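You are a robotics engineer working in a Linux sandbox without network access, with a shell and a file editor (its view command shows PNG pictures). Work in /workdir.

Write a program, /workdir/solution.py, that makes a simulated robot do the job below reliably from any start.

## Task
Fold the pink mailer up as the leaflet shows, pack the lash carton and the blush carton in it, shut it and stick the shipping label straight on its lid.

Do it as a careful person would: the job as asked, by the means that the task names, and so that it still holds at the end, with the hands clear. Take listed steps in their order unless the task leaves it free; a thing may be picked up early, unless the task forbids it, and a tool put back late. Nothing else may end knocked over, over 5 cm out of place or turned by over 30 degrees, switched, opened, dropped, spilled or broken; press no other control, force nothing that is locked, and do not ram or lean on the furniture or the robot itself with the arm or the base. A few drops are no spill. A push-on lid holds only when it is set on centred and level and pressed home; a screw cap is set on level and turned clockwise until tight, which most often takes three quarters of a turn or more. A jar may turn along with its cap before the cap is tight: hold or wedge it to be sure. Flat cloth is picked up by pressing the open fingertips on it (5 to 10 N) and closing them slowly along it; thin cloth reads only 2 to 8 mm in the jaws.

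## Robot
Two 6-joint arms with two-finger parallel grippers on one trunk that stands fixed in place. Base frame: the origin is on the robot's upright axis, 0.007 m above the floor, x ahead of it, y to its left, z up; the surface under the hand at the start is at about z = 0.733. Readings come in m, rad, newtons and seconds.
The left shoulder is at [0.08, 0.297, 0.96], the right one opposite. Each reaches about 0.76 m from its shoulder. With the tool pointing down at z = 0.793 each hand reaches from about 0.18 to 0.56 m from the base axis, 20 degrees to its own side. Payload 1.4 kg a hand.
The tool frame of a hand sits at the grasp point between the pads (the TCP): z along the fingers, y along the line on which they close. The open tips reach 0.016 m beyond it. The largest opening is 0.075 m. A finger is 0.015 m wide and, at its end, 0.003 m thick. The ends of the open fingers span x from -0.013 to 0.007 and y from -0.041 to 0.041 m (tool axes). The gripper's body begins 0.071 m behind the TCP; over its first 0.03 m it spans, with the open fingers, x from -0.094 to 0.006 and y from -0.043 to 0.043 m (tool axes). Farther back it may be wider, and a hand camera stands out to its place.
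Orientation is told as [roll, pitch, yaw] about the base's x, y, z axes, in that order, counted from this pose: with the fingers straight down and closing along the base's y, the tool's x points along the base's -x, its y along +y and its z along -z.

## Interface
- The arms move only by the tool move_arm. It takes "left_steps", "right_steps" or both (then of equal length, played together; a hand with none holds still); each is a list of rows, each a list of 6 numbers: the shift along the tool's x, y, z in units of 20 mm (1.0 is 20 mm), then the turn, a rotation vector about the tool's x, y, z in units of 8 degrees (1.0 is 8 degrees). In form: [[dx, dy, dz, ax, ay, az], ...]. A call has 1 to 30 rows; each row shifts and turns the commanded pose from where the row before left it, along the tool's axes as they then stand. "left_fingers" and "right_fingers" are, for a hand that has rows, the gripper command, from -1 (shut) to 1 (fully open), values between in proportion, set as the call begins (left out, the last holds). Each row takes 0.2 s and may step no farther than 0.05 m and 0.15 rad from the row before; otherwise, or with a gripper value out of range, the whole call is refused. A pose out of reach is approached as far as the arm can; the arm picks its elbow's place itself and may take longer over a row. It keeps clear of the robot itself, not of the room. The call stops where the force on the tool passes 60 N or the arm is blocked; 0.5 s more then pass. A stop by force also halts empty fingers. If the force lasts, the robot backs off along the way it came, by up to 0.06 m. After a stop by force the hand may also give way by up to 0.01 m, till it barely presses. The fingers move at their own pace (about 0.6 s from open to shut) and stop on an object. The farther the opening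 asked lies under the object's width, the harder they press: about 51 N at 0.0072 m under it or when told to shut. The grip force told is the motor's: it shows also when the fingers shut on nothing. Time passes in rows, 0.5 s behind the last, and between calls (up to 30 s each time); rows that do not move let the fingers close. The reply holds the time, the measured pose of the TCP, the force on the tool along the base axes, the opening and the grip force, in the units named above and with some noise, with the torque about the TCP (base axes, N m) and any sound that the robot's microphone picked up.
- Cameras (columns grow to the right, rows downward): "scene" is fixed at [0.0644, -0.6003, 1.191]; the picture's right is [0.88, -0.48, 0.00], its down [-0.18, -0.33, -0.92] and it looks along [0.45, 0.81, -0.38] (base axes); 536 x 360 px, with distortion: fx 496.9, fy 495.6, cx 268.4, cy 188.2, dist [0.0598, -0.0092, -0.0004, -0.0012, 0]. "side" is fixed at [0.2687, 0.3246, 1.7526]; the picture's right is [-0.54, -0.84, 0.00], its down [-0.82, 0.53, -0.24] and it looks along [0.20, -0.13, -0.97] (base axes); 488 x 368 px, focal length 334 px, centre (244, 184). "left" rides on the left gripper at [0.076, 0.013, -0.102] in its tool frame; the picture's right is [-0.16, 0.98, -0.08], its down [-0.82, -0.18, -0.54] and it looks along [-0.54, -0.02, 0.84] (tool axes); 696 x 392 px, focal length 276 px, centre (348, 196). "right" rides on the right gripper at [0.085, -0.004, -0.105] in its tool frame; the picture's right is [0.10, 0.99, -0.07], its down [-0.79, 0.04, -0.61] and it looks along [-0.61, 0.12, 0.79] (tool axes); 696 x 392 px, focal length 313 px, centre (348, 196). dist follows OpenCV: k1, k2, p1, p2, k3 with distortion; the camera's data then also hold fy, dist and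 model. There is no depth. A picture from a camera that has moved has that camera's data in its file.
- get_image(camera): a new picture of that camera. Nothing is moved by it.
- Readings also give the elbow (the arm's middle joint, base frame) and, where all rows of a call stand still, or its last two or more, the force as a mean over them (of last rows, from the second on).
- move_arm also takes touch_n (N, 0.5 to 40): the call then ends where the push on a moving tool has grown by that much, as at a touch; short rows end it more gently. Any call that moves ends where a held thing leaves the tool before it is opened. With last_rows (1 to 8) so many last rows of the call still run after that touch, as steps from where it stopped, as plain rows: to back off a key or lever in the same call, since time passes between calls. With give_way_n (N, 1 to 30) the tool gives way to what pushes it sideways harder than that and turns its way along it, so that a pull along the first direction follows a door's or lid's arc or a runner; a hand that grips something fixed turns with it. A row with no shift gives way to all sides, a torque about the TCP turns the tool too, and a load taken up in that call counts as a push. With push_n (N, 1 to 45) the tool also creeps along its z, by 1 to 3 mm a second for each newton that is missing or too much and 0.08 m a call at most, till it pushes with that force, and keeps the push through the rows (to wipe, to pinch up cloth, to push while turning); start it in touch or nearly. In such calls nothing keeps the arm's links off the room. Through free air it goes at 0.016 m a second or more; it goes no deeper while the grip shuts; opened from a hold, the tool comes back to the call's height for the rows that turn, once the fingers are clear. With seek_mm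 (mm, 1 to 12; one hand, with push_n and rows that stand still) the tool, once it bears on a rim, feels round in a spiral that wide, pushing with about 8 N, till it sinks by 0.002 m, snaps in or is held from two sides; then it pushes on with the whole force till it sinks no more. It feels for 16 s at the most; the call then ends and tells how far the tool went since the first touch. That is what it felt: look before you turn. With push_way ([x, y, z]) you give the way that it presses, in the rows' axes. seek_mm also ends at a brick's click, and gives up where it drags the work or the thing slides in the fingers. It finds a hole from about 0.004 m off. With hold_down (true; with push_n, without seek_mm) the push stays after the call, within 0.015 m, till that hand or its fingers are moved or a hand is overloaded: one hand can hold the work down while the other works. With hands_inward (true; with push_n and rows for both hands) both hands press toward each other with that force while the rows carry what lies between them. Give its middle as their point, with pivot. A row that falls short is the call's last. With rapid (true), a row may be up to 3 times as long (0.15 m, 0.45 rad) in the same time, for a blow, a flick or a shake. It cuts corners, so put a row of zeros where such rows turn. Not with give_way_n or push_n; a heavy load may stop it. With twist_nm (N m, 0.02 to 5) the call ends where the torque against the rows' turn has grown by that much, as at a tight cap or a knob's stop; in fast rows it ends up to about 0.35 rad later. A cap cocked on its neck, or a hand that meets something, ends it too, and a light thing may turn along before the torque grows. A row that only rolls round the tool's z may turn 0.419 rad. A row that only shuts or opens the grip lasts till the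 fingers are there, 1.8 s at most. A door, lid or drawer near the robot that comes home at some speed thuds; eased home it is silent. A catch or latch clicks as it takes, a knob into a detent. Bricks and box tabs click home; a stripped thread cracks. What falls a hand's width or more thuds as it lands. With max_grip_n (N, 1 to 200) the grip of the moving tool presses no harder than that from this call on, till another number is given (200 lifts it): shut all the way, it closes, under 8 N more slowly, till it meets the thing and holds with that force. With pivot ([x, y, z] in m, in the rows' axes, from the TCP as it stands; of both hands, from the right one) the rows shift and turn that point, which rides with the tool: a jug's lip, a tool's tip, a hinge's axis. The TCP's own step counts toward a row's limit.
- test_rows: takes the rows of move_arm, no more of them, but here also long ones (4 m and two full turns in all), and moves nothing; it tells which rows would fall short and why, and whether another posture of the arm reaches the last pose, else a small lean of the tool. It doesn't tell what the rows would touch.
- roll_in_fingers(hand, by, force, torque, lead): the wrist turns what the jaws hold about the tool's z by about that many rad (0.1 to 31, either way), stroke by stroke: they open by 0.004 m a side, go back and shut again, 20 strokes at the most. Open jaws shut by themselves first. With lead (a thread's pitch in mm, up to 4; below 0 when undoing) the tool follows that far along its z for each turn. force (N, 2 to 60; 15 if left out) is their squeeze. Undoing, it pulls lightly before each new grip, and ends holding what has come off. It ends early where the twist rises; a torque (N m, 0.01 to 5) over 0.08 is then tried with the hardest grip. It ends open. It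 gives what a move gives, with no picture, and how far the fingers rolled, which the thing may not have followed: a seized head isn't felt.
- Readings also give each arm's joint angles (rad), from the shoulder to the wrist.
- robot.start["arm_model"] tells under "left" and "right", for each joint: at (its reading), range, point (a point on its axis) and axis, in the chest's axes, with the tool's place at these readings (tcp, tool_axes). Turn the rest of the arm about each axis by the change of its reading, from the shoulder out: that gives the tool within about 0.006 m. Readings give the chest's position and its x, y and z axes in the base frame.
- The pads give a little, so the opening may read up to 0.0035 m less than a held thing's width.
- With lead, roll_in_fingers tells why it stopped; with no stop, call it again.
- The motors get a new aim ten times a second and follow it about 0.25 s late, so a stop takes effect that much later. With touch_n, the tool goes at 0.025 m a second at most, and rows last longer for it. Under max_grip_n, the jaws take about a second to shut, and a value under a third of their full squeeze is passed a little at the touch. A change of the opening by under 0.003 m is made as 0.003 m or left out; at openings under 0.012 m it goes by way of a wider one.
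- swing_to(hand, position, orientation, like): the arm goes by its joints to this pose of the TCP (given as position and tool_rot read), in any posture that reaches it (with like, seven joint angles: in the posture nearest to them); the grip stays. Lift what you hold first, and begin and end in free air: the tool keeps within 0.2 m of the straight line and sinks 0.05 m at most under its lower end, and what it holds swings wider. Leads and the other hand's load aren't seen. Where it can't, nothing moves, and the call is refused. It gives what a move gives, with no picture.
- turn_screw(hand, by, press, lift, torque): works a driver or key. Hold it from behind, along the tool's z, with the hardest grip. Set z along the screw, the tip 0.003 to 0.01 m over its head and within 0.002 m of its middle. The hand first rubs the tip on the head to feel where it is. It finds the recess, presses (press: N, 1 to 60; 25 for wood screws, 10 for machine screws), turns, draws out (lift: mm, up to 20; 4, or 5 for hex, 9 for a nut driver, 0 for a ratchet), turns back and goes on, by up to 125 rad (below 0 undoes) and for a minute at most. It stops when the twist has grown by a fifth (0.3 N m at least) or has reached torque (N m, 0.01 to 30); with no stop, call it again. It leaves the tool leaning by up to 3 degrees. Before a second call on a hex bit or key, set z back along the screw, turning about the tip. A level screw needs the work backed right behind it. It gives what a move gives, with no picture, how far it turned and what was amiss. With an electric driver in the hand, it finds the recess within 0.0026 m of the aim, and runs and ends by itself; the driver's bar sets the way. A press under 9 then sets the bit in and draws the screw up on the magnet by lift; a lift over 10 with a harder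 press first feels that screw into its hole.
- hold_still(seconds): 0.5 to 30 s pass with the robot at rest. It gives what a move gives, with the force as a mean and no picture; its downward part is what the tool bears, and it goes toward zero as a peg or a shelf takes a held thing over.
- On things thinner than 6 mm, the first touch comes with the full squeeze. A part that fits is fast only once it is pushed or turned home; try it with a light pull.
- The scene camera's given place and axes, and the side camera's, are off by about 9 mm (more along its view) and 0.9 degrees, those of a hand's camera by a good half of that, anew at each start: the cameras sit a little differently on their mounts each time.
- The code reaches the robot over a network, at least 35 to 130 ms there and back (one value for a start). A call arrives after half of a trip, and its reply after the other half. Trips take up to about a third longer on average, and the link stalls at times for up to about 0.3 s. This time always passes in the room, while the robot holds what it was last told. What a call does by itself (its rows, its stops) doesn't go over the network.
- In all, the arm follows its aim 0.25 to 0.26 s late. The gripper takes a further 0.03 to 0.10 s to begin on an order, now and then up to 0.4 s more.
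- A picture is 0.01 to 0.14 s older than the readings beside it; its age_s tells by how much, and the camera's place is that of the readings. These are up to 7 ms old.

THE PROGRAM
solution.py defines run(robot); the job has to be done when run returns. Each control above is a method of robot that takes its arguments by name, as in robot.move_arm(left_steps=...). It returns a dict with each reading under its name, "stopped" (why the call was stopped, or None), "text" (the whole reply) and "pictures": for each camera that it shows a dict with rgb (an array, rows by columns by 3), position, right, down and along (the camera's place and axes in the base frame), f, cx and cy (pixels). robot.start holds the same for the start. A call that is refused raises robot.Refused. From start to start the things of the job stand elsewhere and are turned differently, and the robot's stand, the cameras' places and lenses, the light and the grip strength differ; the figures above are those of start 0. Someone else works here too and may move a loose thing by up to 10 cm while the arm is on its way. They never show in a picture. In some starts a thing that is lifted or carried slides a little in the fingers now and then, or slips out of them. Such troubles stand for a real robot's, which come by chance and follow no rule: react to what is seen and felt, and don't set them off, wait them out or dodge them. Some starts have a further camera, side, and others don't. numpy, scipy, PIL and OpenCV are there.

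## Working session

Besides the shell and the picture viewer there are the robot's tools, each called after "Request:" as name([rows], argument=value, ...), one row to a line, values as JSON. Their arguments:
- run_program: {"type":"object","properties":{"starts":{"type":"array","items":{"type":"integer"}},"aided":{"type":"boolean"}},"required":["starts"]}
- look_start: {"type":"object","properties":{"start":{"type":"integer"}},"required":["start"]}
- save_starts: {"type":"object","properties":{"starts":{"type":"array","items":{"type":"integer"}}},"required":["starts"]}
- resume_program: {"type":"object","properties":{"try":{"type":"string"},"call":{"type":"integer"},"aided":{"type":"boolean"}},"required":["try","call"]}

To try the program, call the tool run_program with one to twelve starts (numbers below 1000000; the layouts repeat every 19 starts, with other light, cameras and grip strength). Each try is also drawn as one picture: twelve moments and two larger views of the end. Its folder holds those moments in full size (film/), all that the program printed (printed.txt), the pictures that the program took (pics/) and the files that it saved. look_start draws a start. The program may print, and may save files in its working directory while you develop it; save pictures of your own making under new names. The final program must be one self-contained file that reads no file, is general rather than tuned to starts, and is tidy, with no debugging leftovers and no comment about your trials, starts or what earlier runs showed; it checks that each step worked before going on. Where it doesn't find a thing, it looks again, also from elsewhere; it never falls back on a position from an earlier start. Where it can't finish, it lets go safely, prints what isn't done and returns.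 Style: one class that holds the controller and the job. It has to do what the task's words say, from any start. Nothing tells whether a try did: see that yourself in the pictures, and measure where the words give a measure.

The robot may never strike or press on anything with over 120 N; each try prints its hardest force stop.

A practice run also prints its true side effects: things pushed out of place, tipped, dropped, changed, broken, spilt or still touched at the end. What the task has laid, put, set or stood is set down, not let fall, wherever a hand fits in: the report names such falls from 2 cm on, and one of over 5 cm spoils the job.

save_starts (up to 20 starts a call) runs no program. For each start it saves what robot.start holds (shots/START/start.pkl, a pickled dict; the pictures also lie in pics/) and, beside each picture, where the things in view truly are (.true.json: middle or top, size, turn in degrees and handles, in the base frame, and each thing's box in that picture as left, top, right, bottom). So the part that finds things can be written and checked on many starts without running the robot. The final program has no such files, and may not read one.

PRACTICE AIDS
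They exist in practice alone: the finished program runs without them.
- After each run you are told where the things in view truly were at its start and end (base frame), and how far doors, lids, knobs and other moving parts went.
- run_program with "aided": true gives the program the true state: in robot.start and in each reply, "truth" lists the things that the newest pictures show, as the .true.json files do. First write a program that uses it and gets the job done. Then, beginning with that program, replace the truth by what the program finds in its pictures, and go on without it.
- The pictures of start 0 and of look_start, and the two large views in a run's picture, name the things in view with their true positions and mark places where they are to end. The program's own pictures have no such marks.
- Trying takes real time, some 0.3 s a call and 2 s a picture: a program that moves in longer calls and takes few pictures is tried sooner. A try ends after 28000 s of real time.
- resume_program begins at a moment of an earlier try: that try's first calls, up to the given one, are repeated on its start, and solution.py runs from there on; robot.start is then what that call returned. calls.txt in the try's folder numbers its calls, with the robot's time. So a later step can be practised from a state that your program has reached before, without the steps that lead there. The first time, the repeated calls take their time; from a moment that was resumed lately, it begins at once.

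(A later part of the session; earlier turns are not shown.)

```bash
cd /workdir && cat > t85.py <<'E'
from lay import *
for n,self in layouts():
    self.box=self.places['lid']; o=[]
    for a,P in((42,((-150,75,80),(-55,75,40),(-55,64,40))),(36,((-130,75,100),(-55,75,45),(-55,64,40)))):
        W=[self.stand_by('right')[0]]+[self.near('right',p,slant(a,0))[0] for p in P]
        T=[on_the_way('right',a,b,s) for a,b in zip(W,W[1:]) for s in(.33,.66,1)]
        o.append([round(min(99,self.feeder_gap(arm_balls(arm_frames('right',arm_joints('right',t@pose(-TIP))[0]))))) for t in T[:7]])
    print(n,carry(invert(self.box),self.label[:3,3]).round(),*o)
E
python3 t85.py; grep -n "FEED" rep.py | cut -c1-400
```

```text
0 [315.  16.  75.] [74, 59, 31, 23, 40, 70, 70] [83, 78, 60, 52, 58, 74, 75]
1 [459.  -6.  75.] [99, 99, 99, 99, 99, 99, 99] [99, 99, 99, 99, 99, 99, 99]
2 [299. -20.  75.] [65, 74, 61, 71, 71, 84, 85] [75, 91, 92, 95, 97, 99, 99]
3 [372.  24.  74.] [99, 97, 86, 99, 99, 99, 99] [99, 99, 99, 99, 99, 99, 99]
4 [291.  65.  75.] [76, 54, 31, 25, 42, 71, 70] [84, 73, 61, 53, 59, 76, 76]
5 [334.  10.  74.] [89, 69, 33, 40, 63, 89, 88] [98, 90, 68, 68, 80, 99, 99]
6 [ 485. -183.   74.] [99, 99, 99, 99, 99, 99, 99] [99, 99, 99, 99, 99, 99, 99]
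7 [310.   8.  74.] [71, 57, 32, 23, 39, 68, 68] [80, 76, 61, 52, 57, 74, 74]
8 [455. 101.  74.] [99, 99, 99, 99, 99, 99, 99] [99, 99, 99, 99, 99, 99, 99]
9 [245. 109.  75.] [83, 55, 21, 17, 6, 24, 23] [90, 71, 48, 40, 26, 31, 30]
10 [296.  57.  75.] [73, 64, 30, 25, 44, 69, 69] [82, 84, 60, 55, 61, 79, 78]
11 [305.  43.  75.] [76, 61, 30, 21, 32, 59, 59] [85, 80, 59, 48, 51, 67, 66]
12 [491.  53.  75.] [99, 99, 99, 99, 99, 99, 99] [99, 99, 99, 99, 99, 99, 99]
13 [281. 105.  75.] [75, 62, 30, 18, 25, 53, 54] [84, 81, 59, 45, 44, 58, 59]
14 [293.  69.  75.] [74, 53, 23, 17, 13, 37, 36] [83, 70, 53, 41, 33, 43, 42]
15 [302.  42.  75.] [75, 65, 30, 23, 41, 66, 67] [84, 85, 60, 52, 59, 75, 76]
16 [272. 121.  74.] [79, 59, 31, 19, 23, 50, 51] [87, 78, 60, 45, 43, 57, 57]
17 [338. 119.  74.] [99, 79, 45, 62, 88, 99, 99] [99, 99, 82, 88, 99, 99, 99]
18 [566. -19.  74.] [99, 99, 99, 99, 99, 99, 99] [99, 99, 99, 99, 99, 99, 99]
149:                if g<15: s.touch['FEED']=max(s.touch.get('FEED',0),15-g)
```

```bash
cd /workdir && cat > p1.py <<'E'
from ed import sub
sub('f_lid','self.near(other, (x, y, z), slant(42, 0), push','self.near(other, (x, y, z), slant(36, 0), push')
sub('f_lid','[behind(-150, 75, 80), behind(y=75), behind()]','[behind(-130, 75, 100), behind(-55, 75, 45), behind()]')
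sub('f_lid','((-40, 10, 0), (-90, 10, 100))','((-10, 10, 10), (-80, 10, 100))')
E
python3 p1.py; ./b.sh 99
```

```text
(no output)
```

Request:
run_program(starts=[315,316,317,318,319,320,321,306,313,305,310,308], aided=true)

```text
start 315: the program ran to its end; ended at 734 s after 494 calls; force stops 0; side effects: none; picture: runs/103_start315/film.png
truly, at the start (base frame, m): pink mailer middle [0.342, 0.224, 0.747], turned -103.0 degrees; lash carton middle [0.593, 0.473, 0.754], turned 39.0 degrees; pink mailer inside top [0.346, 0.223, 0.749], turned -103.0 degrees; blush carton middle [0.294, 0.443, 0.754], turned 48.0 degrees; shipping label middle [0.499, -0.273, 0.821], turned -63.0 degrees; pink mailer right inner wall middle [0.299, 0.03, 0.747], turned to 0.0 degrees (shut 90.0, open 0.0); pink mailer right wall top middle [0.306, 0.063, 0.747], turned to 0.0 degrees (shut 90.0, open 0.0); pink mailer right outer wall middle [0.314, 0.097, 0.747], turned to -0.0 degrees (shut 90.0, open 0.0); pink mailer left front ear middle [0.284, 0.36, 0.747], turned to -0.0 degrees (shut 90.0, open 0.0); pink mailer right front ear middle [0.231, 0.126, 0.747], turned to -0.0 degrees (shut 90.0, open 0.0); pink mailer left inner wall middle [0.385, 0.419, 0.747], turned to 0.0 degrees (shut 90.0, open 0.0); pink mailer left wall top middle [0.378, 0.385, 0.747], turned to 0.0 degrees (shut 90.0, open 0.0); pink mailer left outer wall middle [0.37, 0.351, 0.747], turned to -0.0 degrees (shut 90.0, open 0.0); pink mailer right back ear middle [0.401, 0.088, 0.747], turned to 0.0 degrees (shut 90.0, open 0.0); pink mailer front wall middle [0.256, 0.243, 0.747], turned to 0.0 degrees (shut 90.0, open 0.0); pink mailer left back ear middle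 [0.453, 0.323, 0.747], turned to 0.0 degrees (shut 90.0, open 0.0)
truly, at the end (base frame, m): shipping label middle [0.441, 0.028, 0.81], turned -98.0 degrees; pink mailer left wall top middle [0.456, 0.12, 0.81], turned to 87.1 degrees (shut 90.0, open 0.0); pink mailer right wall top middle [0.431, -0.069, 0.81], turned to 86.4 degrees (shut 90.0, open 0.0); pink mailer left outer wall middle [0.456, 0.124, 0.779], turned to 89.6 degrees (shut 90.0, open 0.0); pink mailer left inner wall middle [0.455, 0.116, 0.78], turned to 92.3 degrees (shut 90.0, open 0.0); pink mailer right outer wall middle [0.43, -0.072, 0.779], turned to 89.6 degrees (shut 90.0, open 0.0); pink mailer right inner wall middle [0.431, -0.065, 0.78], turned to 92.9 degrees (shut 90.0, open 0.0); label feeder middle [0.535, -0.254, 0.783], turned -63.0 degrees; pink mailer lid middle [0.444, 0.026, 0.808], turned to 91.5 degrees (shut 90.0, open 0.0); pink mailer front wall middle [0.387, 0.033, 0.778], turned to 89.3 degrees (shut 90.0, open 0.0); pink mailer tuck flap middle [0.39, 0.033, 0.777], turned to 88.1 degrees (shut 90.0, open 0.0); pink mailer back wall middle [0.499, 0.019, 0.779], turned to 90.9 degrees (shut 90.0, open 0.0); mailer leaflet middle [0.726, 0.06, 0.878], turned -93.0 degrees; wax strip box middle [0.806, 0.422, 0.824], turned -82.0 degrees
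truly, parts that move: pink mailer right inner wall turns from 90 (shut) to 0 (open) degrees: 0 at the start, -0.1 to 105 on the way, 92.9 at the end; pink mailer right wall top turns from 90 (shut) to 0 (open) degrees: 0 at the start, 0 to 98.6 on the way, 86.4 at the end; pink mailer right outer wall turns from 90 (shut) to 0 (open) degrees: -0 at the start, -2.5 to 90.4 on the way, 89.6 at the end; pink mailer left front ear turns from 90 (shut) to 0 (open) degrees: -0 at the start, -0 to 158.8 on the way, 89.5 at the end; pink mailer right front ear turns from 90 (shut) to 0 (open) degrees: -0 at the start, -0.1 to 164.9 on the way, 89.5 at the end; pink mailer left inner wall turns from 90 (shut) to 0 (open) degrees: 0 at the start, 0 to 105.2 on the way, 92.3 at the end; pink mailer left wall top turns from 90 (shut) to 0 (open) degrees: 0 at the start, 0 to 98.3 on the way, 87.1 at the end; pink mailer left outer wall turns from 90 (shut) to 0 (open) degrees: -0 at the start, -6.8 to 90.4 on the way, 89.6 at the end

start 316: the program ran to its end; ended at 716 s after 528 calls; force stops 0; side effects: none; picture: runs/103_start316/film.png
truly, at the start (base frame, m): pink mailer middle [0.431, -0.052, 0.739], turned -104.0 degrees; lash carton middle [0.59, 0.329, 0.746], turned -130.0 degrees; pink mailer inside top [0.435, -0.053, 0.741], turned -104.0 degrees; blush carton middle [0.572, 0.235, 0.747], turned -6.0 degrees; shipping label middle [0.515, -0.459, 0.813], turned -136.0 degrees; pink mailer right front ear middle [0.318, -0.147, 0.739], turned to -0.0 degrees (shut 90.0, open 0.0); pink mailer front wall middle [0.346, -0.031, 0.739], turned to 0.0 degrees (shut 90.0, open 0.0); pink mailer right outer wall middle [0.4, -0.178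, 0.739], turned to -0.0 degrees (shut 90.0, open 0.0); pink mailer right wall top middle [0.391, -0.212, 0.739], turned to 0.0 degrees (shut 90.0, open 0.0); pink mailer right inner wall middle [0.383, -0.245, 0.739], turned to 0.0 degrees (shut 90.0, open 0.0); pink mailer right back ear middle [0.486, -0.19, 0.739], turned to 0.0 degrees (shut 90.0, open 0.0); pink mailer left front ear middle [0.377, 0.085, 0.739], turned to -0.0 degrees (shut 90.0, open 0.0); pink mailer back wall middle [0.517, -0.074, 0.739], turned to -0.0 degrees (shut 90.0, open 0.0); pink mailer left outer wall middle [0.463, 0.074, 0.739], turned to -0.0 degrees (shut 90.0, open 0.0); pink mailer left wall top middle [0.472, 0.108, 0.739], turned to 0.0 degrees (shut 90.0, open 0.0); pink mailer left back ear middle [0.545, 0.043, 0.739], turned to 0.0 degrees (shut 90.0, open 0.0)
truly, at the end (base frame, m): pink mailer middle [0.405, 0.186, 0.739], turned -31.0 degrees; lash carton middle [0.437, 0.178, 0.749], turned 147.0 degrees; pink mailer inside top [0.407, 0.19, 0.741], turned -31.0 degrees; blush carton middle [0.364, 0.216, 0.75], turned -119.0 degrees; shipping label middle [0.515, -0.459, 0.813], turned -136.0 degrees; pink mailer left lid wing middle [0.344, 0.267, 0.859], turned to 72.9 degrees (shut 90.0, open 0.0); pink mailer lid middle [0.436, 0.239, 0.857], turned to -3.9 degrees (shut 90.0, open 0.0); pink mailer tuck flap middle [0.425, 0.219, 0.92], turned to 76.4 degrees (shut 90.0, open 0.0); pink mailer left wall top middle [0.323, 0.235, 0.802], turned to 93.6 degrees (shut 90.0, open 0.0); pink mailer front wall middle [0.376, 0.137, 0.77], turned to 89.5 degrees (shut 90.0, open 0.0); pink mailer right wall top middle [0.487, 0.138, 0.802], turned to 86.9 degrees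 (shut 90.0, open 0.0); pink mailer back wall middle [0.434, 0.235, 0.771], turned to 89.7 degrees (shut 90.0, open 0.0); pink mailer left outer wall middle [0.32, 0.236, 0.771], turned to 89.6 degrees (shut 90.0, open 0.0); pink mailer left inner wall middle [0.326, 0.233, 0.771], turned to 85.8 degrees (shut 90.0, open 0.0); pink mailer right inner wall middle [0.484, 0.14, 0.772], turned to 92.4 degrees (shut 90.0, open 0.0); pink mailer right outer wall middle [0.49, 0.136, 0.771], turned to 89.6 degrees (shut 90.0, open 0.0)
truly, parts that move: pink mailer right front ear turns from 90 (shut) to 0 (open) degrees: -0 at the start, -1.6 to 167.9 on the way, 89.5 at the end; pink mailer front wall turns from 90 (shut) to 0 (open) degrees: 0 at the start, 0 to 119.6 on the way, 89.5 at the end; pink mailer right outer wall turns from 90 (shut) to 0 (open) degrees: -0 at the start, -1.5 to 90.4 on the way, 89.6 at the end; pink mailer right wall top turns from 90 (shut) to 0 (open) degrees: 0 at the start, 0 to 97.6 on the way, 86.9 at the end; pink mailer right inner wall turns from 90 (shut) to 0 (open) degrees: 0 at the start, 0 to 108 on the way, 92.4 at the end; pink mailer right back ear turns from 90 (shut) to 0 (open) degrees: 0 at the start, -44.7 to 164.3 on the way, 89.5 at the end; pink mailer left front ear turns from 90 (shut) to 0 (open) degrees: -0 at the start, -0 to 155.2 on the way, 89.5 at the end; pink mailer back wall turns from 90 (shut) to 0 (open) degrees: -0 at the start, -0 to 162.4 on the way, 89.7 at the end
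Trouble while shutting the lid: the mailer was lost from sight.
Trouble while shutting the lid: the right hand can't reach [517. 126. 850.].
Trouble while shutting the lid: the right hand can't reach [513. 131. 850.].
Trouble while shutting the lid: the right hand can't reach [513. 130. 850.].

start 317: the program ran to its end; ended at 899 s after 589 calls; force stops 1, the hardest at 60 N; side effects: none; picture: runs/103_start317/film.png
truly, at the start (base frame, m): pink mailer middle [0.391, 0.144, 0.737], turned -127.0 degrees; lash carton middle [0.451, 0.528, 0.744], turned 107.0 degrees; pink mailer inside top [0.395, 0.142, 0.739], turned -127.0 degrees; blush carton middle [0.397, 0.434, 0.745], turned -50.0 degrees; shipping label middle [0.56, -0.177, 0.811], turned -73.0 degrees; pink mailer right inner wall middle [0.27, -0.014, 0.737], turned to 0.0 degrees (shut 90.0, open 0.0); pink mailer right wall top middle [0.291, 0.013, 0.737], turned to 0.0 degrees (shut 90.0, open 0.0); pink mailer right outer wall middle [0.312, 0.041, 0.737], turned to -0.0 degrees (shut 90.0, open 0.0); pink mailer right back ear middle [0.387, -0.004, 0.737], turned to 0.0 degrees (shut 90.0, open 0.0); pink mailer right front ear middle [0.25, 0.101, 0.737], turned to -0.0 degrees (shut 90.0, open 0.0); pink mailer left front ear middle [0.395, 0.292, 0.737], turned to -0.0 degrees (shut 90.0, open 0.0); pink mailer front wall middle [0.322, 0.197, 0.737], turned to 0.0 degrees (shut 90.0, open 0.0); pink mailer right lid wing middle [0.463, -0.05, 0.737], turned to 0.0 degrees (shut 90.0, open 0.0); pink mailer back wall middle [0.461, 0.091, 0.737], turned to -0.0 degrees (shut 90.0, open 0.0); pink mailer left outer wall middle [0.47, 0.247, 0.737],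 turned to -0.0 degrees (shut 90.0, open 0.0); pink mailer left wall top middle [0.492, 0.275, 0.737], turned to 0.0 degrees (shut 90.0, open 0.0)
truly, at the end (base frame, m): pink mailer middle [0.453, 0.078, 0.737], turned -109.0 degrees; lash carton middle [0.445, 0.054, 0.747], turned -107.0 degrees; pink mailer inside top [0.457, 0.077, 0.739], turned -109.0 degrees; blush carton middle [0.469, 0.131, 0.748], turned 72.0 degrees; shipping label middle [0.56, -0.177, 0.811], turned -73.0 degrees; pink mailer right lid wing middle [0.423, -0.004, 0.813], turned to 90.1 degrees (shut 90.0, open 0.0); pink mailer right wall top middle [0.423, -0.012, 0.801], turned to 85.6 degrees (shut 90.0, open 0.0); pink mailer left lid wing middle [0.478, 0.161, 0.813], turned to 90.8 degrees (shut 90.0, open 0.0); pink mailer left wall top middle [0.483, 0.168, 0.801], turned to 87.1 degrees (shut 90.0, open 0.0); pink mailer right outer wall middle [0.422, -0.015, 0.769], turned to 89.6 degrees (shut 90.0, open 0.0); pink mailer right inner wall middle [0.424, -0.009, 0.77], turned to 93.7 degrees (shut 90.0, open 0.0); pink mailer left outer wall middle [0.485, 0.171, 0.769], turned to 89.6 degrees (shut 90.0, open 0.0); pink mailer tuck flap middle [0.395, 0.098, 0.86], turned to 42.8 degrees (shut 90.0, open 0.0); label feeder middle [0.599, -0.166, 0.773], turned -73.0 degrees; pink mailer lid middle [0.463, 0.075, 0.832], turned to 54.2 degrees (shut 90.0, open 0.0); pink mailer front wall middle [0.4, 0.096, 0.769], turned to 90.6 degrees (shut 90.0, open 0.0)
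truly, parts that move: pink mailer right inner wall turns from 90 (shut) to 0 (open) degrees: 0 at the start, 0 to 107.6 on the way, 93.7 at the end; pink mailer right wall top turns from 90 (shut) to 0 (open) degrees: 0 at the start, 0 to 98.4 on the way, 85.6 at the end; pink mailer right outer wall turns from 90 (shut) to 0 (open) degrees: -0 at the start, -2.3 to 90.4 on the way, 89.6 at the end; pink mailer right back ear turns from 90 (shut) to 0 (open) degrees: 0 at the start, -33.4 to 169.3 on the way, 89.5 at the end; pink mailer right front ear turns from 90 (shut) to 0 (open) degrees: -0 at the start, -6.7 to 167.5 on the way, 89.5 at the end; pink mailer left front ear turns from 90 (shut) to 0 (open) degrees: -0 at the start, -0 to 158.6 on the way, 89.5 at the end; pink mailer front wall turns from 90 (shut) to 0 (open) degrees: 0 at the start, -0.2 to 124.6 on the way, 90.6 at the end; pink mailer right lid wing turns from 90 (shut) to 0 (open) degrees: 0 at the start, 0 to 172 on the way, 90.1 at the end
Trouble while raising the front and back walls: a move fell short (out of reach).
Trouble while folding the left side: a move fell short (stopped in row 2 (left hand): the force on the tool passed its limit at 60 N (the readings are from after the stop); the commanded pose is now the measured one).
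Trouble while shutting the lid: the lid is not home.
Trouble while shutting the lid: the lid is not home.
Trouble while shutting the lid: the lid is not home.

start 318: the program ran to its end; ended at 454 s after 312 calls; force stops 0; side effects: none; picture: runs/103_start318/film.png
truly, at the start (base frame, m): pink mailer middle [0.401, 0.072, 0.741], turned -78.0 degrees; lash carton middle [0.481, 0.359, 0.748], turned -154.0 degrees; pink mailer inside top [0.405, 0.073, 0.742], turned -78.0 degrees; blush carton middle [0.652, 0.398, 0.748], turned 136.0 degrees; shipping label middle [0.524, -0.24, 0.815], turned -49.0 degrees; pink mailer right front ear middle [0.343, -0.064, 0.741], turned to -0.0 degrees (shut 90.0, open 0.0); pink mailer right outer wall middle [0.429, -0.055, 0.741], turned to -0.0 degrees (shut 90.0, open 0.0); pink mailer right wall top middle [0.437, -0.089, 0.741], turned to 0.0 degrees (shut 90.0, open 0.0); pink mailer front wall middle [0.316, 0.053, 0.741], turned to 0.0 degrees (shut 90.0, open 0.0); pink mailer right inner wall middle [0.444, -0.122, 0.741], turned to 0.0 degrees (shut 90.0, open 0.0); pink mailer left wall top middle [0.366, 0.233, 0.741], turned to 0.0 degrees (shut 90.0, open 0.0); pink mailer left inner wall middle [0.358, 0.267, 0.741], turned to 0.0 degrees (shut 90.0, open 0.0); pink mailer left outer wall middle [0.373, 0.199, 0.741], turned to -0.0 degrees (shut 90.0, open 0.0); pink mailer left front ear middle [0.291, 0.171, 0.741], turned to -0.0 degrees (shut 90.0, open 0.0); pink mailer right back ear middle [0.512, -0.026, 0.741], turned to 0.0 degrees (shut 90.0, open 0.0); pink mailer left back ear middle [0.46, 0.208, 0.741], turned to 0.0 degrees (shut 90.0, open 0.0)
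truly, at the end (base frame, m): pink mailer middle [0.43, 0.156, 0.741], turned -93.0 degrees; lash carton middle [0.431, 0.469, 0.748], turned -155.0 degrees; pink mailer inside top [0.434, 0.155, 0.742], turned -93.0 degrees; blush carton middle [0.652, 0.398, 0.748], turned 136.0 degrees; shipping label middle [0.524, -0.24, 0.815], turned -49.0 degrees; pink mailer right inner wall middle [0.419, -0.03, 0.775], turned to 0.7 degrees (shut 90.0, open 0.0); pink mailer left inner wall middle [0.442, 0.354, 0.743], turned to 0.8 degrees (shut 90.0, open 0.0); pink mailer left lid wing middle [0.53, 0.259, 0.848], turned to 14.4 degrees (shut 90.0, open 0.0); pink mailer left front ear middle [0.375, 0.277, 0.772], turned to 20.1 degrees (shut 90.0, open 0.0); pink mailer left wall top middle [0.44, 0.32, 0.742], turned to 0.8 degrees (shut 90.0, open 0.0); pink mailer right lid wing middle [0.521, 0.04, 0.844], turned to 0.0 degrees (shut 90.0, open 0.0); pink mailer right wall top middle [0.42, -0.008, 0.749], turned to 43.0 degrees (shut 90.0, open 0.0); pink mailer right front ear middle [0.372, 0.05, 0.777], turned to 55.1 degrees (shut 90.0, open 0.0); pink mailer left outer wall middle [0.438, 0.285, 0.741], turned to 0.6 degrees (shut 90.0, open 0.0); pink mailer left back ear middle [0.51, 0.266, 0.77], turned to -36.4 degrees (shut 90.0, open 0.0); pink mailer right outer wall middle [0.422, 0.026, 0.744], turned to 5.1 degrees (shut 90.0, open 0.0)
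truly, parts that move: pink mailer right front ear turns from 90 (shut) to 0 (open) degrees: -0 at the start, -1.6 to 110.9 on the way, 55.1 at the end; pink mailer right outer wall turns from 90 (shut) to 0 (open) degrees: -0 at the start, -5.8 to 18.5 on the way, 5.1 at the end; pink mailer right wall top turns from 90 (shut) to 0 (open) degrees: 0 at the start, 0 to 83.5 on the way, 43 at the end; pink mailer front wall turns from 90 (shut) to 0 (open) degrees: 0 at the start, 0 to 121.1 on the way, 63.2 at the end; pink mailer right inner wall turns from 90 (shut) to 0 (open) degrees: 0 at the start, -2.3 to 6 on the way, 0.7 at the end; pink mailer left wall top turns from 90 (shut) to 0 (open) degrees: 0 at the start, 0 to 5.7 on the way, 0.8 at the end; pink mailer left inner wall turns from 90 (shut) to 0 (open) degrees: 0 at the start, 0 to 3.2 on the way, 0.8 at the end; pink mailer left outer wall turns from 90 (shut) to 0 (open) degrees: -0 at the start, -11.6 to 4.9 on the way, 0.6 at the end
Trouble while folding the right side: the inner wall did not lock.
Trouble while folding the right side: the outer wall stayed down.
Trouble while folding the right side: the outer wall stayed down.
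Trouble while folding the right side: the outer wall stayed down.

start 319: the program ran to its end; ended at 2063 s after 1736 calls; force stops 0; side effects: none; picture: runs/103_start319/film.png
truly, at the start (base frame, m): pink mailer middle [0.354, 0.031, 0.743], turned -89.0 degrees; lash carton middle [0.266, 0.363, 0.75], turned 163.0 degrees; pink mailer inside top [0.358, 0.031, 0.745], turned -89.0 degrees; blush carton middle [0.383, 0.398, 0.751], turned -34.0 degrees; shipping label middle [0.498, -0.21, 0.817], turned -74.0 degrees; pink mailer left inner wall middle [0.35, 0.23, 0.743], turned to 0.0 degrees (shut 90.0, open 0.0); pink mailer left wall top middle [0.35, 0.196, 0.743], turned to 0.0 degrees (shut 90.0, open 0.0); pink mailer left outer wall middle [0.351, 0.161, 0.743], turned to -0.0 degrees (shut 90.0, open 0.0); pink mailer left front ear middle [0.265, 0.149, 0.743], turned to -0.0 degrees (shut 90.0, open 0.0); pink mailer right inner wall middle [0.359, -0.168, 0.743], turned to 0.0 degrees (shut 90.0, open 0.0); pink mailer left back ear middle [0.438, 0.153, 0.743], turned to 0.0 degrees (shut 90.0, open 0.0); pink mailer right wall top middle [0.358, -0.134, 0.743], turned to 0.0 degrees (shut 90.0, open 0.0); label feeder middle [0.537, -0.198, 0.779], turned -74.0 degrees; pink mailer front wall middle [0.267, 0.029, 0.743], turned to 0.0 degrees (shut 90.0, open 0.0); pink mailer right outer wall middle [0.357, -0.099, 0.743], turned to -0.0 degrees (shut 90.0, open 0.0); pink mailer right front ear middle [0.27, -0.091, 0.743], turned to -0.0 degrees (shut 90.0, open 0.0)
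truly, at the end (base frame, m): pink mailer middle [0.41, 0.088, 0.743], turned -90.0 degrees; lash carton middle [0.414, 0.062, 0.753], turned 90.0 degrees; pink mailer inside top [0.414, 0.088, 0.745], turned -90.0 degrees; blush carton middle [0.413, 0.136, 0.754], turned 91.0 degrees; shipping label middle [0.498, -0.21, 0.817], turned -74.0 degrees; pink mailer left lid wing middle [0.499, 0.197, 0.852], turned to 3.9 degrees (shut 90.0, open 0.0); pink mailer left wall top middle [0.411, 0.183, 0.806], turned to 86.8 degrees (shut 90.0, open 0.0); pink mailer right lid wing middle [0.499, -0.023, 0.851], turned to -0.0 degrees (shut 90.0, open 0.0); pink mailer right wall top middle [0.409, -0.007, 0.806], turned to 91.1 degrees (shut 90.0, open 0.0); pink mailer left outer wall middle [0.411, 0.186, 0.775], turned to 89.6 degrees (shut 90.0, open 0.0); pink mailer right outer wall middle [0.409, -0.011, 0.775], turned to 89.6 degrees (shut 90.0, open 0.0); pink mailer left inner wall middle [0.411, 0.179, 0.776], turned to 92.6 degrees (shut 90.0, open 0.0); pink mailer left front ear middle [0.379, 0.183, 0.773], turned to 89.5 degrees (shut 90.0, open 0.0); pink mailer right inner wall middle [0.409, -0.004, 0.775], turned to 88.3 degrees (shut 90.0, open 0.0); pink mailer left back ear middle [0.443, 0.183, 0.774], turned to 89.5 degrees (shut 90.0, open 0.0); label feeder middle [0.537, -0.198, 0.779], turned -74.0 degrees
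truly, parts that move: pink mailer left inner wall turns from 90 (shut) to 0 (open) degrees: 0 at the start, 0 to 105.8 on the way, 92.6 at the end; pink mailer left wall top turns from 90 (shut) to 0 (open) degrees: 0 at the start, 0 to 98 on the way, 86.8 at the end; pink mailer left outer wall turns from 90 (shut) to 0 (open) degrees: -0 at the start, -12.8 to 90.4 on the way, 89.6 at the end; pink mailer left front ear turns from 90 (shut) to 0 (open) degrees: -0 at the start, -0 to 156.3 on the way, 89.5 at the end; pink mailer right inner wall turns from 90 (shut) to 0 (open) degrees: 0 at the start, 0 to 109.5 on the way, 88.3 at the end; pink mailer left back ear turns from 90 (shut) to 0 (open) degrees: 0 at the start, -78.8 to 172 on the way, 89.5 at the end; pink mailer right wall top turns from 90 (shut) to 0 (open) degrees: 0 at the start, 0 to 97.7 on the way, 91.1 at the end; pink mailer front wall turns from 90 (shut) to 0 (open) degrees: 0 at the start, 0 to 121.5 on the way, 89.8 at the end
Trouble while packing the cartons: a carton is not in its place in the tray.
Trouble while packing the cartons: a carton is not in its place in the tray.
Trouble while packing the cartons: a carton is not in its place in the tray.
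Trouble while packing the cartons: a carton is not in its place in the tray.

start 320: the program ran to its end; ended at 753 s after 564 calls; force stops 1, the hardest at 60 N; side effects: order blush broken; picture: runs/103_start320/film.png
truly, at the start (base frame, m): pink mailer middle [0.403, 0.027, 0.748], turned -72.0 degrees; lash carton middle [0.348, 0.333, 0.755], turned 87.0 degrees; pink mailer inside top [0.407, 0.028, 0.749], turned -72.0 degrees; blush carton middle [0.651, 0.378, 0.755], turned -75.0 degrees; shipping label middle [0.575, -0.238, 0.821], turned -74.0 degrees; pink mailer left front ear middle [0.283, 0.113, 0.748], turned to -0.0 degrees (shut 90.0, open 0.0); pink mailer left inner wall middle [0.34, 0.216, 0.748], turned to 0.0 degrees (shut 90.0, open 0.0); pink mailer left wall top middle [0.351, 0.183, 0.748], turned to 0.0 degrees (shut 90.0, open 0.0); pink mailer left outer wall middle [0.362, 0.15, 0.748], turned to -0.0 degrees (shut 90.0, open 0.0); pink mailer left back ear middle [0.447, 0.168, 0.748], turned to 0.0 degrees (shut 90.0, open 0.0); pink mailer front wall middle [0.32, -0.001, 0.748], turned to 0.0 degrees (shut 90.0, open 0.0); pink mailer back wall middle [0.487, 0.055, 0.748], turned to -0.0 degrees (shut 90.0, open 0.0); pink mailer left lid wing middle [0.534, 0.187, 0.748], turned to 0.0 degrees (shut 90.0, open 0.0); pink mailer right inner wall middle [0.466, -0.162, 0.748], turned to 0.0 degrees (shut 90.0, open 0.0); pink mailer right front ear middle [0.359, -0.114, 0.748], turned to -0.0 degrees (shut 90.0, open 0.0); pink mailer right wall top middle [0.455, -0.13, 0.748], turned to 0.0 degrees (shut 90.0, open 0.0)
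truly, at the end (base frame, m): pink mailer middle [0.453, 0.025, 0.748], turned -102.0 degrees; lash carton middle [0.451, -0.003, 0.758], turned -101.0 degrees; pink mailer inside top [0.457, 0.024, 0.749], turned -102.0 degrees; blush carton middle [0.462, 0.078, 0.758], turned 169.0 degrees; shipping label middle [0.575, -0.238, 0.821], turned -74.0 degrees; pink mailer right lid wing middle [0.431, -0.059, 0.823], turned to 91.3 degrees (shut 90.0, open 0.0); pink mailer right wall top middle [0.432, -0.068, 0.811], turned to 87.4 degrees (shut 90.0, open 0.0); pink mailer left lid wing middle [0.468, 0.109, 0.823], turned to 94.4 degrees (shut 90.0, open 0.0); pink mailer left wall top middle [0.473, 0.118, 0.811], turned to 87.0 degrees (shut 90.0, open 0.0); pink mailer left front ear middle [0.443, 0.124, 0.778], turned to 89.5 degrees (shut 90.0, open 0.0); pink mailer right outer wall middle [0.432, -0.071, 0.78], turned to 89.6 degrees (shut 90.0, open 0.0); pink mailer right inner wall middle [0.433, -0.064, 0.78], turned to 91.9 degrees (shut 90.0, open 0.0); pink mailer left outer wall middle [0.474, 0.121, 0.78], turned to 89.6 degrees (shut 90.0, open 0.0); pink mailer left inner wall middle [0.472, 0.114, 0.78], turned to 92.4 degrees (shut 90.0, open 0.0); pink mailer tuck flap middle [0.392, 0.038, 0.87], turned to 40.9 degrees (shut 90.0, open 0.0); pink mailer lid middle [0.463, 0.023, 0.842], turned to 54.2 degrees (shut 90.0, open 0.0)
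truly, parts that move: pink mailer left front ear turns from 90 (shut) to 0 (open) degrees: -0 at the start, -0 to 154.1 on the way, 89.5 at the end; pink mailer left inner wall turns from 90 (shut) to 0 (open) degrees: 0 at the start, -0.2 to 106.6 on the way, 92.4 at the end; pink mailer left wall top turns from 90 (shut) to 0 (open) degrees: 0 at the start, -0.2 to 99 on the way, 87 at the end; pink mailer left outer wall turns from 90 (shut) to 0 (open) degrees: -0 at the start, -7 to 90.4 on the way, 89.6 at the end; pink mailer left back ear turns from 90 (shut) to 0 (open) degrees: 0 at the start, -78.4 to 172 on the way, 89.5 at the end; pink mailer front wall turns from 90 (shut) to 0 (open) degrees: 0 at the start, 0 to 125.7 on the way, 90.7 at the end; pink mailer back wall turns from 90 (shut) to 0 (open) degrees: -0 at the start, -0 to 162.4 on the way, 90.9 at the end; pink mailer left lid wing turns from 90 (shut) to 0 (open) degrees: 0 at the start, 0 to 172 on the way, 94.4 at the end
Trouble while folding the left side: a move fell short (stopped in row 2 (left hand): the force on the tool passed its limit at 60 N (the readings are from after the stop); the commanded pose is now the measured one).
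Trouble while shutting the lid: the lid is not home.
Trouble while shutting the lid: the lid is not home.
Trouble while shutting the lid: the lid is not home.
Trouble while shutting the lid: the lid is not home.

start 321: the program ran to its end; ended at 380 s after 283 calls; force stops 0; side effects: none; picture: runs/103_start321/film.png
truly, at the start (base frame, m): pink mailer middle [0.446, 0.031, 0.745], turned -128.0 degrees; lash carton middle [0.711, 0.212, 0.752], turned 154.0 degrees; pink mailer inside top [0.449, 0.029, 0.746], turned -128.0 degrees; blush carton middle [0.557, 0.375, 0.752], turned -151.0 degrees; shipping label middle [0.576, -0.304, 0.818], turned -112.0 degrees; pink mailer right inner wall middle [0.323, -0.126, 0.745], turned to 0.0 degrees (shut 90.0, open 0.0); pink mailer right wall top middle [0.344, -0.099, 0.745], turned to 0.0 degrees (shut 90.0, open 0.0); pink mailer right outer wall middle [0.366, -0.071, 0.745], turned to -0.0 degrees (shut 90.0, open 0.0); pink mailer right front ear middle [0.304, -0.01, 0.745], turned to -0.0 degrees (shut 90.0, open 0.0); pink mailer right back ear middle [0.44, -0.117, 0.745], turned to 0.0 degrees (shut 90.0, open 0.0); pink mailer left front ear middle [0.451, 0.179, 0.745], turned to -0.0 degrees (shut 90.0, open 0.0); pink mailer front wall middle [0.377, 0.085, 0.745], turned to 0.0 degrees (shut 90.0, open 0.0); pink mailer right lid wing middle [0.516, -0.163, 0.745], turned to 0.0 degrees (shut 90.0, open 0.0); pink mailer back wall middle [0.515, -0.023, 0.745], turned to -0.0 degrees (shut 90.0, open 0.0); pink mailer left outer wall middle [0.526, 0.134, 0.745], turned to -0.0 degrees (shut 90.0, open 0.0); pink mailer left wall top middle [0.547, 0.161, 0.745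], turned to 0.0 degrees (shut 90.0, open 0.0)
truly, at the end (base frame, m): pink mailer middle [0.501, 0.082, 0.763], turned -53.0 degrees; lash carton middle [0.564, 0.499, 0.752], turned -159.0 degrees; pink mailer inside top [0.504, 0.085, 0.763], turned -53.0 degrees; blush carton middle [0.557, 0.375, 0.752], turned -151.0 degrees; shipping label middle [0.576, -0.304, 0.818], turned -112.0 degrees; pink mailer right front ear middle [0.512, -0.06, 0.799], turned to 0.2 degrees (shut 90.0, open 0.0); pink mailer left inner wall middle [0.38, 0.241, 0.763], turned to -0.0 degrees (shut 90.0, open 0.0); pink mailer left wall top middle [0.401, 0.213, 0.763], turned to 0.0 degrees (shut 90.0, open 0.0); pink mailer left back ear middle [0.496, 0.227, 0.754], turned to 20.6 degrees (shut 90.0, open 0.0); pink mailer left outer wall middle [0.422, 0.185, 0.763], turned to 0.3 degrees (shut 90.0, open 0.0); pink mailer front wall middle [0.438, 0.035, 0.799], turned to 19.5 degrees (shut 90.0, open 0.0); pink mailer left lid wing middle [0.571, 0.274, 0.745], turned to -0.0 degrees (shut 90.0, open 0.0); pink mailer left front ear middle [0.366, 0.13, 0.799], turned to 0.0 degrees (shut 90.0, open 0.0); pink mailer right outer wall middle [0.58, -0.021, 0.763], turned to 0.5 degrees (shut 90.0, open 0.0); pink mailer right wall top middle [0.601, -0.049, 0.763], turned to -0.0 degrees (shut 90.0, open 0.0); pink mailer right inner wall middle [0.622, -0.076, 0.763], turned to -0.0 degrees (shut 90.0, open 0.0)
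truly, parts that move: pink mailer right inner wall turns from 90 (shut) to 0 (open) degrees: 0 at the start, 0 to 0 on the way, -0 at the end; pink mailer right wall top turns from 90 (shut) to 0 (open) degrees: 0 at the start, 0 to 0 on the way, -0 at the end; pink mailer right outer wall turns from 90 (shut) to 0 (open) degrees: -0 at the start, -0 to 0.6 on the way, 0.5 at the end; pink mailer right front ear turns from 90 (shut) to 0 (open) degrees: -0 at the start, -0 to 0.2 on the way, 0.2 at the end; pink mailer right back ear turns from 90 (shut) to 0 (open) degrees: 0 at the start, 0 to 0 on the way, 0 at the end; pink mailer left front ear turns from 90 (shut) to 0 (open) degrees: -0 at the start, -0 to 1 on the way, 0 at the end; pink mailer front wall turns from 90 (shut) to 0 (open) degrees: 0 at the start, 0 to 39.1 on the way, 19.5 at the end; pink mailer right lid wing turns from 90 (shut) to 0 (open) degrees: 0 at the start, 0 to 0 on the way, 0 at the end
Trouble while raising the front and back walls: the front wall's ear could not be pinched.
Trouble while raising the front and back walls: the front wall's ear could not be pinched.
Trouble while raising the front and back walls: the right hand can't reach [478.  12. 764.].
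Trouble while raising the front and back walls: the right hand can't reach [485.  19. 764.].

start 306: the program ran to its end; ended at 788 s after 541 calls; force stops 0; side effects: none; picture: runs/103_start306/film.png
truly, at the start (base frame, m): pink mailer middle [0.403, 0.031, 0.736], turned -145.0 degrees; lash carton middle [0.534, 0.415, 0.743], turned 149.0 degrees; pink mailer inside top [0.405, 0.028, 0.737], turned -145.0 degrees; blush carton middle [0.425, 0.345, 0.744], turned 123.0 degrees; shipping label middle [0.435, -0.27, 0.81], turned -135.0 degrees; pink mailer right wall top middle [0.268, -0.064, 0.736], turned to 0.0 degrees (shut 90.0, open 0.0); pink mailer right outer wall middle [0.296, -0.044, 0.736], turned to -0.0 degrees (shut 90.0, open 0.0); pink mailer right inner wall middle [0.24, -0.084, 0.736], turned to 0.0 degrees (shut 90.0, open 0.0); pink mailer right front ear middle [0.255, 0.033, 0.736], turned to -0.0 degrees (shut 90.0, open 0.0); pink mailer right back ear middle [0.355, -0.109, 0.736], turned to 0.0 degrees (shut 90.0, open 0.0); pink mailer left front ear middle [0.451, 0.171, 0.736], turned to -0.0 degrees (shut 90.0, open 0.0); pink mailer front wall middle [0.352, 0.103, 0.736], turned to 0.0 degrees (shut 90.0, open 0.0); pink mailer back wall middle [0.454, -0.041, 0.736], turned to -0.0 degrees (shut 90.0, open 0.0); pink mailer right lid wing middle [0.413, -0.176, 0.736], turned to 0.0 degrees (shut 90.0, open 0.0); pink mailer left outer wall middle [0.509, 0.106, 0.736], turned to -0.0 degrees (shut 90.0, open 0.0); pink mailer left wall top middle [0.538, 0.126, 0.736], turned to 0.0 degrees (shut 90.0, open 0.0)
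truly, at the end (base frame, m): shipping label middle [0.435, 0.031, 0.798], turned -97.0 degrees; pink mailer left wall top middle [0.448, 0.121, 0.799], turned to 88.1 degrees (shut 90.0, open 0.0); pink mailer right wall top middle [0.426, -0.068, 0.799], turned to 92.9 degrees (shut 90.0, open 0.0); pink mailer left outer wall middle [0.449, 0.125, 0.768], turned to 89.6 degrees (shut 90.0, open 0.0); pink mailer left lid wing middle [0.449, 0.112, 0.773], turned to 92.6 degrees (shut 90.0, open 0.0); pink mailer right outer wall middle [0.425, -0.071, 0.768], turned to 89.6 degrees (shut 90.0, open 0.0); pink mailer right inner wall middle [0.426, -0.064, 0.768], turned to 86.5 degrees (shut 90.0, open 0.0); label feeder middle [0.463, -0.298, 0.772], turned -135.0 degrees; pink mailer lid middle [0.438, 0.027, 0.797], turned to 91.5 degrees (shut 90.0, open 0.0); pink mailer front wall middle [0.381, 0.034, 0.767], turned to 89.4 degrees (shut 90.0, open 0.0); pink mailer tuck flap middle [0.384, 0.033, 0.766], turned to 88.1 degrees (shut 90.0, open 0.0); pink mailer back wall middle [0.493, 0.02, 0.768], turned to 90.9 degrees (shut 90.0, open 0.0)
truly, parts that move: pink mailer right wall top turns from 90 (shut) to 0 (open) degrees: 0 at the start, 0 to 98.6 on the way, 92.9 at the end; pink mailer right outer wall turns from 90 (shut) to 0 (open) degrees: -0 at the start, -1.3 to 90.4 on the way, 89.6 at the end; pink mailer right inner wall turns from 90 (shut) to 0 (open) degrees: 0 at the start, 0 to 105.7 on the way, 86.5 at the end; pink mailer right front ear turns from 90 (shut) to 0 (open) degrees: -0 at the start, -0.1 to 166.2 on the way, 89.5 at the end; pink mailer right back ear turns from 90 (shut) to 0 (open) degrees: 0 at the start, -44.9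 to 170.6 on the way, 89.5 at the end; pink mailer left front ear turns from 90 (shut) to 0 (open) degrees: -0 at the start, -0 to 158.1 on the way, 89.5 at the end; pink mailer front wall turns from 90 (shut) to 0 (open) degrees: 0 at the start, 0 to 125.3 on the way, 89.4 at the end; pink mailer back wall turns from 90 (shut) to 0 (open) degrees: -0 at the start, -0 to 162.4 on the way, 90.9 at the end

start 313: the program ran to its end; ended at 778 s after 564 calls; force stops 0; side effects: none; picture: runs/103_start313/film.png
truly, at the start (base frame, m): pink mailer middle [0.439, 0.037, 0.74], turned -90.0 degrees; lash carton middle [0.579, 0.375, 0.748], turned 176.0 degrees; pink mailer inside top [0.443, 0.037, 0.742], turned -90.0 degrees; blush carton middle [0.628, 0.262, 0.748], turned -131.0 degrees; shipping label middle [0.562, -0.211, 0.814], turned -124.0 degrees; pink mailer left front ear middle [0.353, 0.157, 0.74], turned to -0.0 degrees (shut 90.0, open 0.0); pink mailer right front ear middle [0.353, -0.083, 0.74], turned to -0.0 degrees (shut 90.0, open 0.0); pink mailer front wall middle [0.352, 0.037, 0.74], turned to 0.0 degrees (shut 90.0, open 0.0); pink mailer left outer wall middle [0.439, 0.167, 0.74], turned to -0.0 degrees (shut 90.0, open 0.0); pink mailer left wall top middle [0.439, 0.202, 0.74], turned to 0.0 degrees (shut 90.0, open 0.0); pink mailer left inner wall middle [0.439, 0.236, 0.74], turned to 0.0 degrees (shut 90.0, open 0.0); pink mailer right outer wall middle [0.44, -0.093, 0.74], turned to -0.0 degrees (shut 90.0, open 0.0); pink mailer right wall top middle [0.44, -0.128, 0.74], turned to 0.0 degrees (shut 90.0, open 0.0); pink mailer right inner wall middle [0.44, -0.162, 0.74], turned to 0.0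 degrees (shut 90.0, open 0.0); pink mailer left back ear middle [0.526, 0.157, 0.74], turned to 0.0 degrees (shut 90.0, open 0.0); pink mailer back wall middle [0.528, 0.037, 0.74], turned to -0.0 degrees (shut 90.0, open 0.0)
truly, at the end (base frame, m): shipping label middle [0.435, 0.044, 0.803], turned -90.0 degrees; pink mailer left wall top middle [0.434, 0.136, 0.804], turned to 86.0 degrees (shut 90.0, open 0.0); pink mailer left inner wall middle [0.434, 0.133, 0.773], turned to 93.4 degrees (shut 90.0, open 0.0); pink mailer right wall top middle [0.44, -0.054, 0.804], turned to 86.8 degrees (shut 90.0, open 0.0); pink mailer right outer wall middle [0.44, -0.057, 0.772], turned to 89.6 degrees (shut 90.0, open 0.0); pink mailer right inner wall middle [0.44, -0.05, 0.773], turned to 92.5 degrees (shut 90.0, open 0.0); pink mailer lid middle [0.437, 0.041, 0.801], turned to 91.4 degrees (shut 90.0, open 0.0); pink mailer tuck flap middle [0.383, 0.04, 0.771], turned to 88.2 degrees (shut 90.0, open 0.0); pink mailer front wall middle [0.38, 0.039, 0.772], turned to 89.3 degrees (shut 90.0, open 0.0); pink mailer back wall middle [0.493, 0.043, 0.772], turned to 91.0 degrees (shut 90.0, open 0.0); label feeder middle [0.596, -0.233, 0.776], turned -124.0 degrees
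truly, parts that move: pink mailer left front ear turns from 90 (shut) to 0 (open) degrees: -0 at the start, -0 to 155.5 on the way, 89.5 at the end; pink mailer right front ear turns from 90 (shut) to 0 (open) degrees: -0 at the start, -1.3 to 167.6 on the way, 89.5 at the end; pink mailer front wall turns from 90 (shut) to 0 (open) degrees: 0 at the start, 0 to 123.5 on the way, 89.3 at the end; pink mailer left outer wall turns from 90 (shut) to 0 (open) degrees: -0 at the start, -6.1 to 90.4 on the way, 89.6 at the end; pink mailer left wall top turns from 90 (shut) to 0 (open) degrees: 0 at the start, 0 to 98.1 on the way, 86 at the end; pink mailer left inner wall turns from 90 (shut) to 0 (open) degrees: 0 at the start, 0 to 109.6 on the way, 93.4 at the end; pink mailer right outer wall turns from 90 (shut) to 0 (open) degrees: -0 at the start, -1.3 to 90.4 on the way, 89.6 at the end; pink mailer right wall top turns from 90 (shut) to 0 (open) degrees: 0 at the start, 0 to 97.9 on the way, 86.8 at the end

start 305: the program ran to its end; ended at 605 s after 442 calls; force stops 1, the hardest at 60 N; side effects: order box front is still touched; picture: runs/103_start305/film.png
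truly, at the start (base frame, m): pink mailer middle [0.48, -0.071, 0.751], turned 98.0 degrees; lash carton middle [0.362, 0.16, 0.759], turned -79.0 degrees; pink mailer inside top [0.476, -0.072, 0.753], turned 98.0 degrees; blush carton middle [0.524, 0.339, 0.758], turned 86.0 degrees; shipping label middle [0.455, -0.429, 0.825], turned -96.0 degrees; pink mailer lid middle [0.307, -0.094, 0.751], turned to -0.0 degrees (shut 90.0, open 0.0); pink mailer tuck flap middle [0.225, -0.105, 0.751], turned to -0.0 degrees (shut 90.0, open 0.0); pink mailer left lid wing middle [0.321, -0.204, 0.751], turned to 0.0 degrees (shut 90.0, open 0.0); pink mailer back wall middle [0.393, -0.083, 0.751], turned to -0.0 degrees (shut 90.0, open 0.0); pink mailer left back ear middle [0.41, -0.202, 0.751], turned to 0.0 degrees (shut 90.0, open 0.0); pink mailer right lid wing middle [0.292, 0.015, 0.751], turned to 0.0 degrees (shut 90.0, open 0.0); pink mailer right back ear middle [0.378, 0.036, 0.751], turned to 0.0 degrees (shut 90.0, open 0.0); pink mailer left outer wall middle [0.497, -0.2, 0.751], turned to -0.0 degrees (shut 90.0, open 0.0); pink mailer left wall top middle [0.502, -0.235, 0.751], turned to 0.0 degrees (shut 90.0, open 0.0); pink mailer right outer wall middle [0.463, 0.058, 0.751], turned to -0.0 degrees (shut 90.0, open 0.0); pink mailer left inner wall middle [0.507, -0.268, 0.751], turned to 0.0 degrees (shut 90.0, open 0.0)
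truly, at the end (base frame, m): pink mailer middle [0.416, 0.021, 0.751], turned -89.0 degrees; lash carton middle [0.371, 0.372, 0.759], turned 14.0 degrees; pink mailer inside top [0.42, 0.021, 0.753], turned -89.0 degrees; blush carton middle [0.51, 0.408, 0.758], turned 14.0 degrees; shipping label middle [0.455, -0.429, 0.825], turned -96.0 degrees; pink mailer right wall top middle [0.418, -0.074, 0.814], turned to 91.8 degrees (shut 90.0, open 0.0); pink mailer right inner wall middle [0.418, -0.07, 0.783], turned to 87.5 degrees (shut 90.0, open 0.0); pink mailer front wall middle [0.36, 0.02, 0.782], turned to 90.4 degrees (shut 90.0, open 0.0); pink mailer right outer wall middle [0.418, -0.077, 0.783], turned to 89.6 degrees (shut 90.0, open 0.0); pink mailer right back ear middle [0.45, -0.073, 0.782], turned to 89.5 degrees (shut 90.0, open 0.0); pink mailer left inner wall middle [0.414, 0.171, 0.813], turned to 8.4 degrees (shut 90.0, open 0.0); pink mailer back wall middle [0.473, 0.022, 0.783], turned to 88.9 degrees (shut 90.0, open 0.0); pink mailer left wall top middle [0.414, 0.177, 0.78], turned to 70.3 degrees (shut 90.0, open 0.0); pink mailer left lid wing middle [0.507, 0.133, 0.858], turned to 6.7 degrees (shut 90.0, open 0.0); pink mailer left front ear middle [0.383, 0.118, 0.781], turned to 83.7 degrees (shut 90.0, open 0.0); pink mailer right lid wing middle [0.512, -0.088, 0.856], turned to 0.0 degrees (shut 90.0, open 0.0)
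truly, parts that move: pink mailer lid turns from 90 (shut) to 0 (open) degrees: -0 at the start, -71.6 to 1.9 on the way, -40 at the end; pink mailer tuck flap turns from 90 (shut) to 0 (open) degrees: -0 at the start, -0 to 0.1 on the way, 0.1 at the end; pink mailer left lid wing turns from 90 (shut) to 0 (open) degrees: 0 at the start, 0 to 12.3 on the way, 6.7 at the end; pink mailer back wall turns from 90 (shut) to 0 (open) degrees: -0 at the start, -0 to 162 on the way, 88.9 at the end; pink mailer left back ear turns from 90 (shut) to 0 (open) degrees: 0 at the start, -77.5 to 172 on the way, 88.6 at the end; pink mailer right lid wing turns from 90 (shut) to 0 (open) degrees: 0 at the start, 0 to 0.3 on the way, 0 at the end; pink mailer right back ear turns from 90 (shut) to 0 (open) degrees: 0 at the start, -44 to 168.1 on the way, 89.5 at the end; pink mailer left outer wall turns from 90 (shut) to 0 (open) degrees: -0 at the start, -11.7 to 90.4 on the way, 23.3 at the end
Trouble while raising the front and back walls: a move fell short (stopped in row 4 (right hand): the force on the tool passed its limit at 60 N (the readings are from after the stop); the commanded pose is now the measured one).
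Trouble while folding the left side: the inner wall did not lock.
Trouble while folding the left side: the outer wall stayed down.
Trouble while folding the left side: the outer wall stayed down.
Trouble while folding the left side: the outer wall stayed down.

start 310: the program ran to its end; ended at 808 s after 557 calls; force stops 0; side effects: order blush broken; picture: runs/103_start310/film.png
truly, at the start (base frame, m): pink mailer middle [0.543, -0.074, 0.745], turned 85.0 degrees; lash carton middle [0.442, 0.169, 0.751], turned 150.0 degrees; pink mailer inside top [0.539, -0.074, 0.746], turned 85.0 degrees; blush carton middle [0.713, 0.104, 0.752], turned -174.0 degrees; shipping label middle [0.279, -0.461, 0.818], turned -108.0 degrees; pink mailer left lid wing middle [0.359, -0.17, 0.745], turned to 0.0 degrees (shut 90.0, open 0.0); pink mailer tuck flap middle [0.286, -0.053, 0.745], turned to -0.0 degrees (shut 90.0, open 0.0); pink mailer lid middle [0.369, -0.06, 0.745], turned to -0.0 degrees (shut 90.0, open 0.0); pink mailer left back ear middle [0.446, -0.187, 0.745], turned to 0.0 degrees (shut 90.0, open 0.0); pink mailer back wall middle [0.455, -0.067, 0.745], turned to -0.0 degrees (shut 90.0, open 0.0); pink mailer right lid wing middle [0.378, 0.05, 0.745], turned to 0.0 degrees (shut 90.0, open 0.0); pink mailer left outer wall middle [0.532, -0.204, 0.745], turned to -0.0 degrees (shut 90.0, open 0.0); pink mailer left wall top middle [0.529, -0.239, 0.745], turned to 0.0 degrees (shut 90.0, open 0.0); pink mailer left inner wall middle [0.526, -0.273, 0.745], turned to 0.0 degrees (shut 90.0, open 0.0); label feeder middle [0.317, -0.473, 0.781], turned -108.0 degrees; pink mailer right back ear middle [0.467, 0.052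, 0.745], turned to 0.0 degrees (shut 90.0, open 0.0)
truly, at the end (base frame, m): pink mailer middle [0.407, 0.172, 0.745], turned -32.0 degrees; lash carton middle [0.441, 0.171, 0.754], turned 146.0 degrees; pink mailer inside top [0.409, 0.176, 0.746], turned -32.0 degrees; blush carton middle [0.373, 0.22, 0.755], turned 147.0 degrees; shipping label middle [0.279, -0.461, 0.818], turned -108.0 degrees; pink mailer left lid wing middle [0.354, 0.25, 0.865], turned to 91.2 degrees (shut 90.0, open 0.0); pink mailer lid middle [0.439, 0.224, 0.863], turned to -3.8 degrees (shut 90.0, open 0.0); pink mailer tuck flap middle [0.427, 0.205, 0.925], turned to 77.4 degrees (shut 90.0, open 0.0); pink mailer front wall middle [0.377, 0.124, 0.776], turned to 89.5 degrees (shut 90.0, open 0.0); pink mailer left wall top middle [0.326, 0.223, 0.808], turned to 85.5 degrees (shut 90.0, open 0.0); pink mailer right wall top middle [0.488, 0.122, 0.807], turned to 93.8 degrees (shut 90.0, open 0.0); pink mailer back wall middle [0.437, 0.22, 0.776], turned to 89.6 degrees (shut 90.0, open 0.0); pink mailer left outer wall middle [0.323, 0.225, 0.776], turned to 89.6 degrees (shut 90.0, open 0.0); pink mailer left inner wall middle [0.329, 0.221, 0.777], turned to 93.8 degrees (shut 90.0, open 0.0); pink mailer right lid wing middle [0.507, 0.156, 0.865], turned to 72.8 degrees (shut 90.0, open 0.0); pink mailer right inner wall middle [0.485, 0.124, 0.776], turned to 85.6 degrees (shut 90.0, open 0.0)
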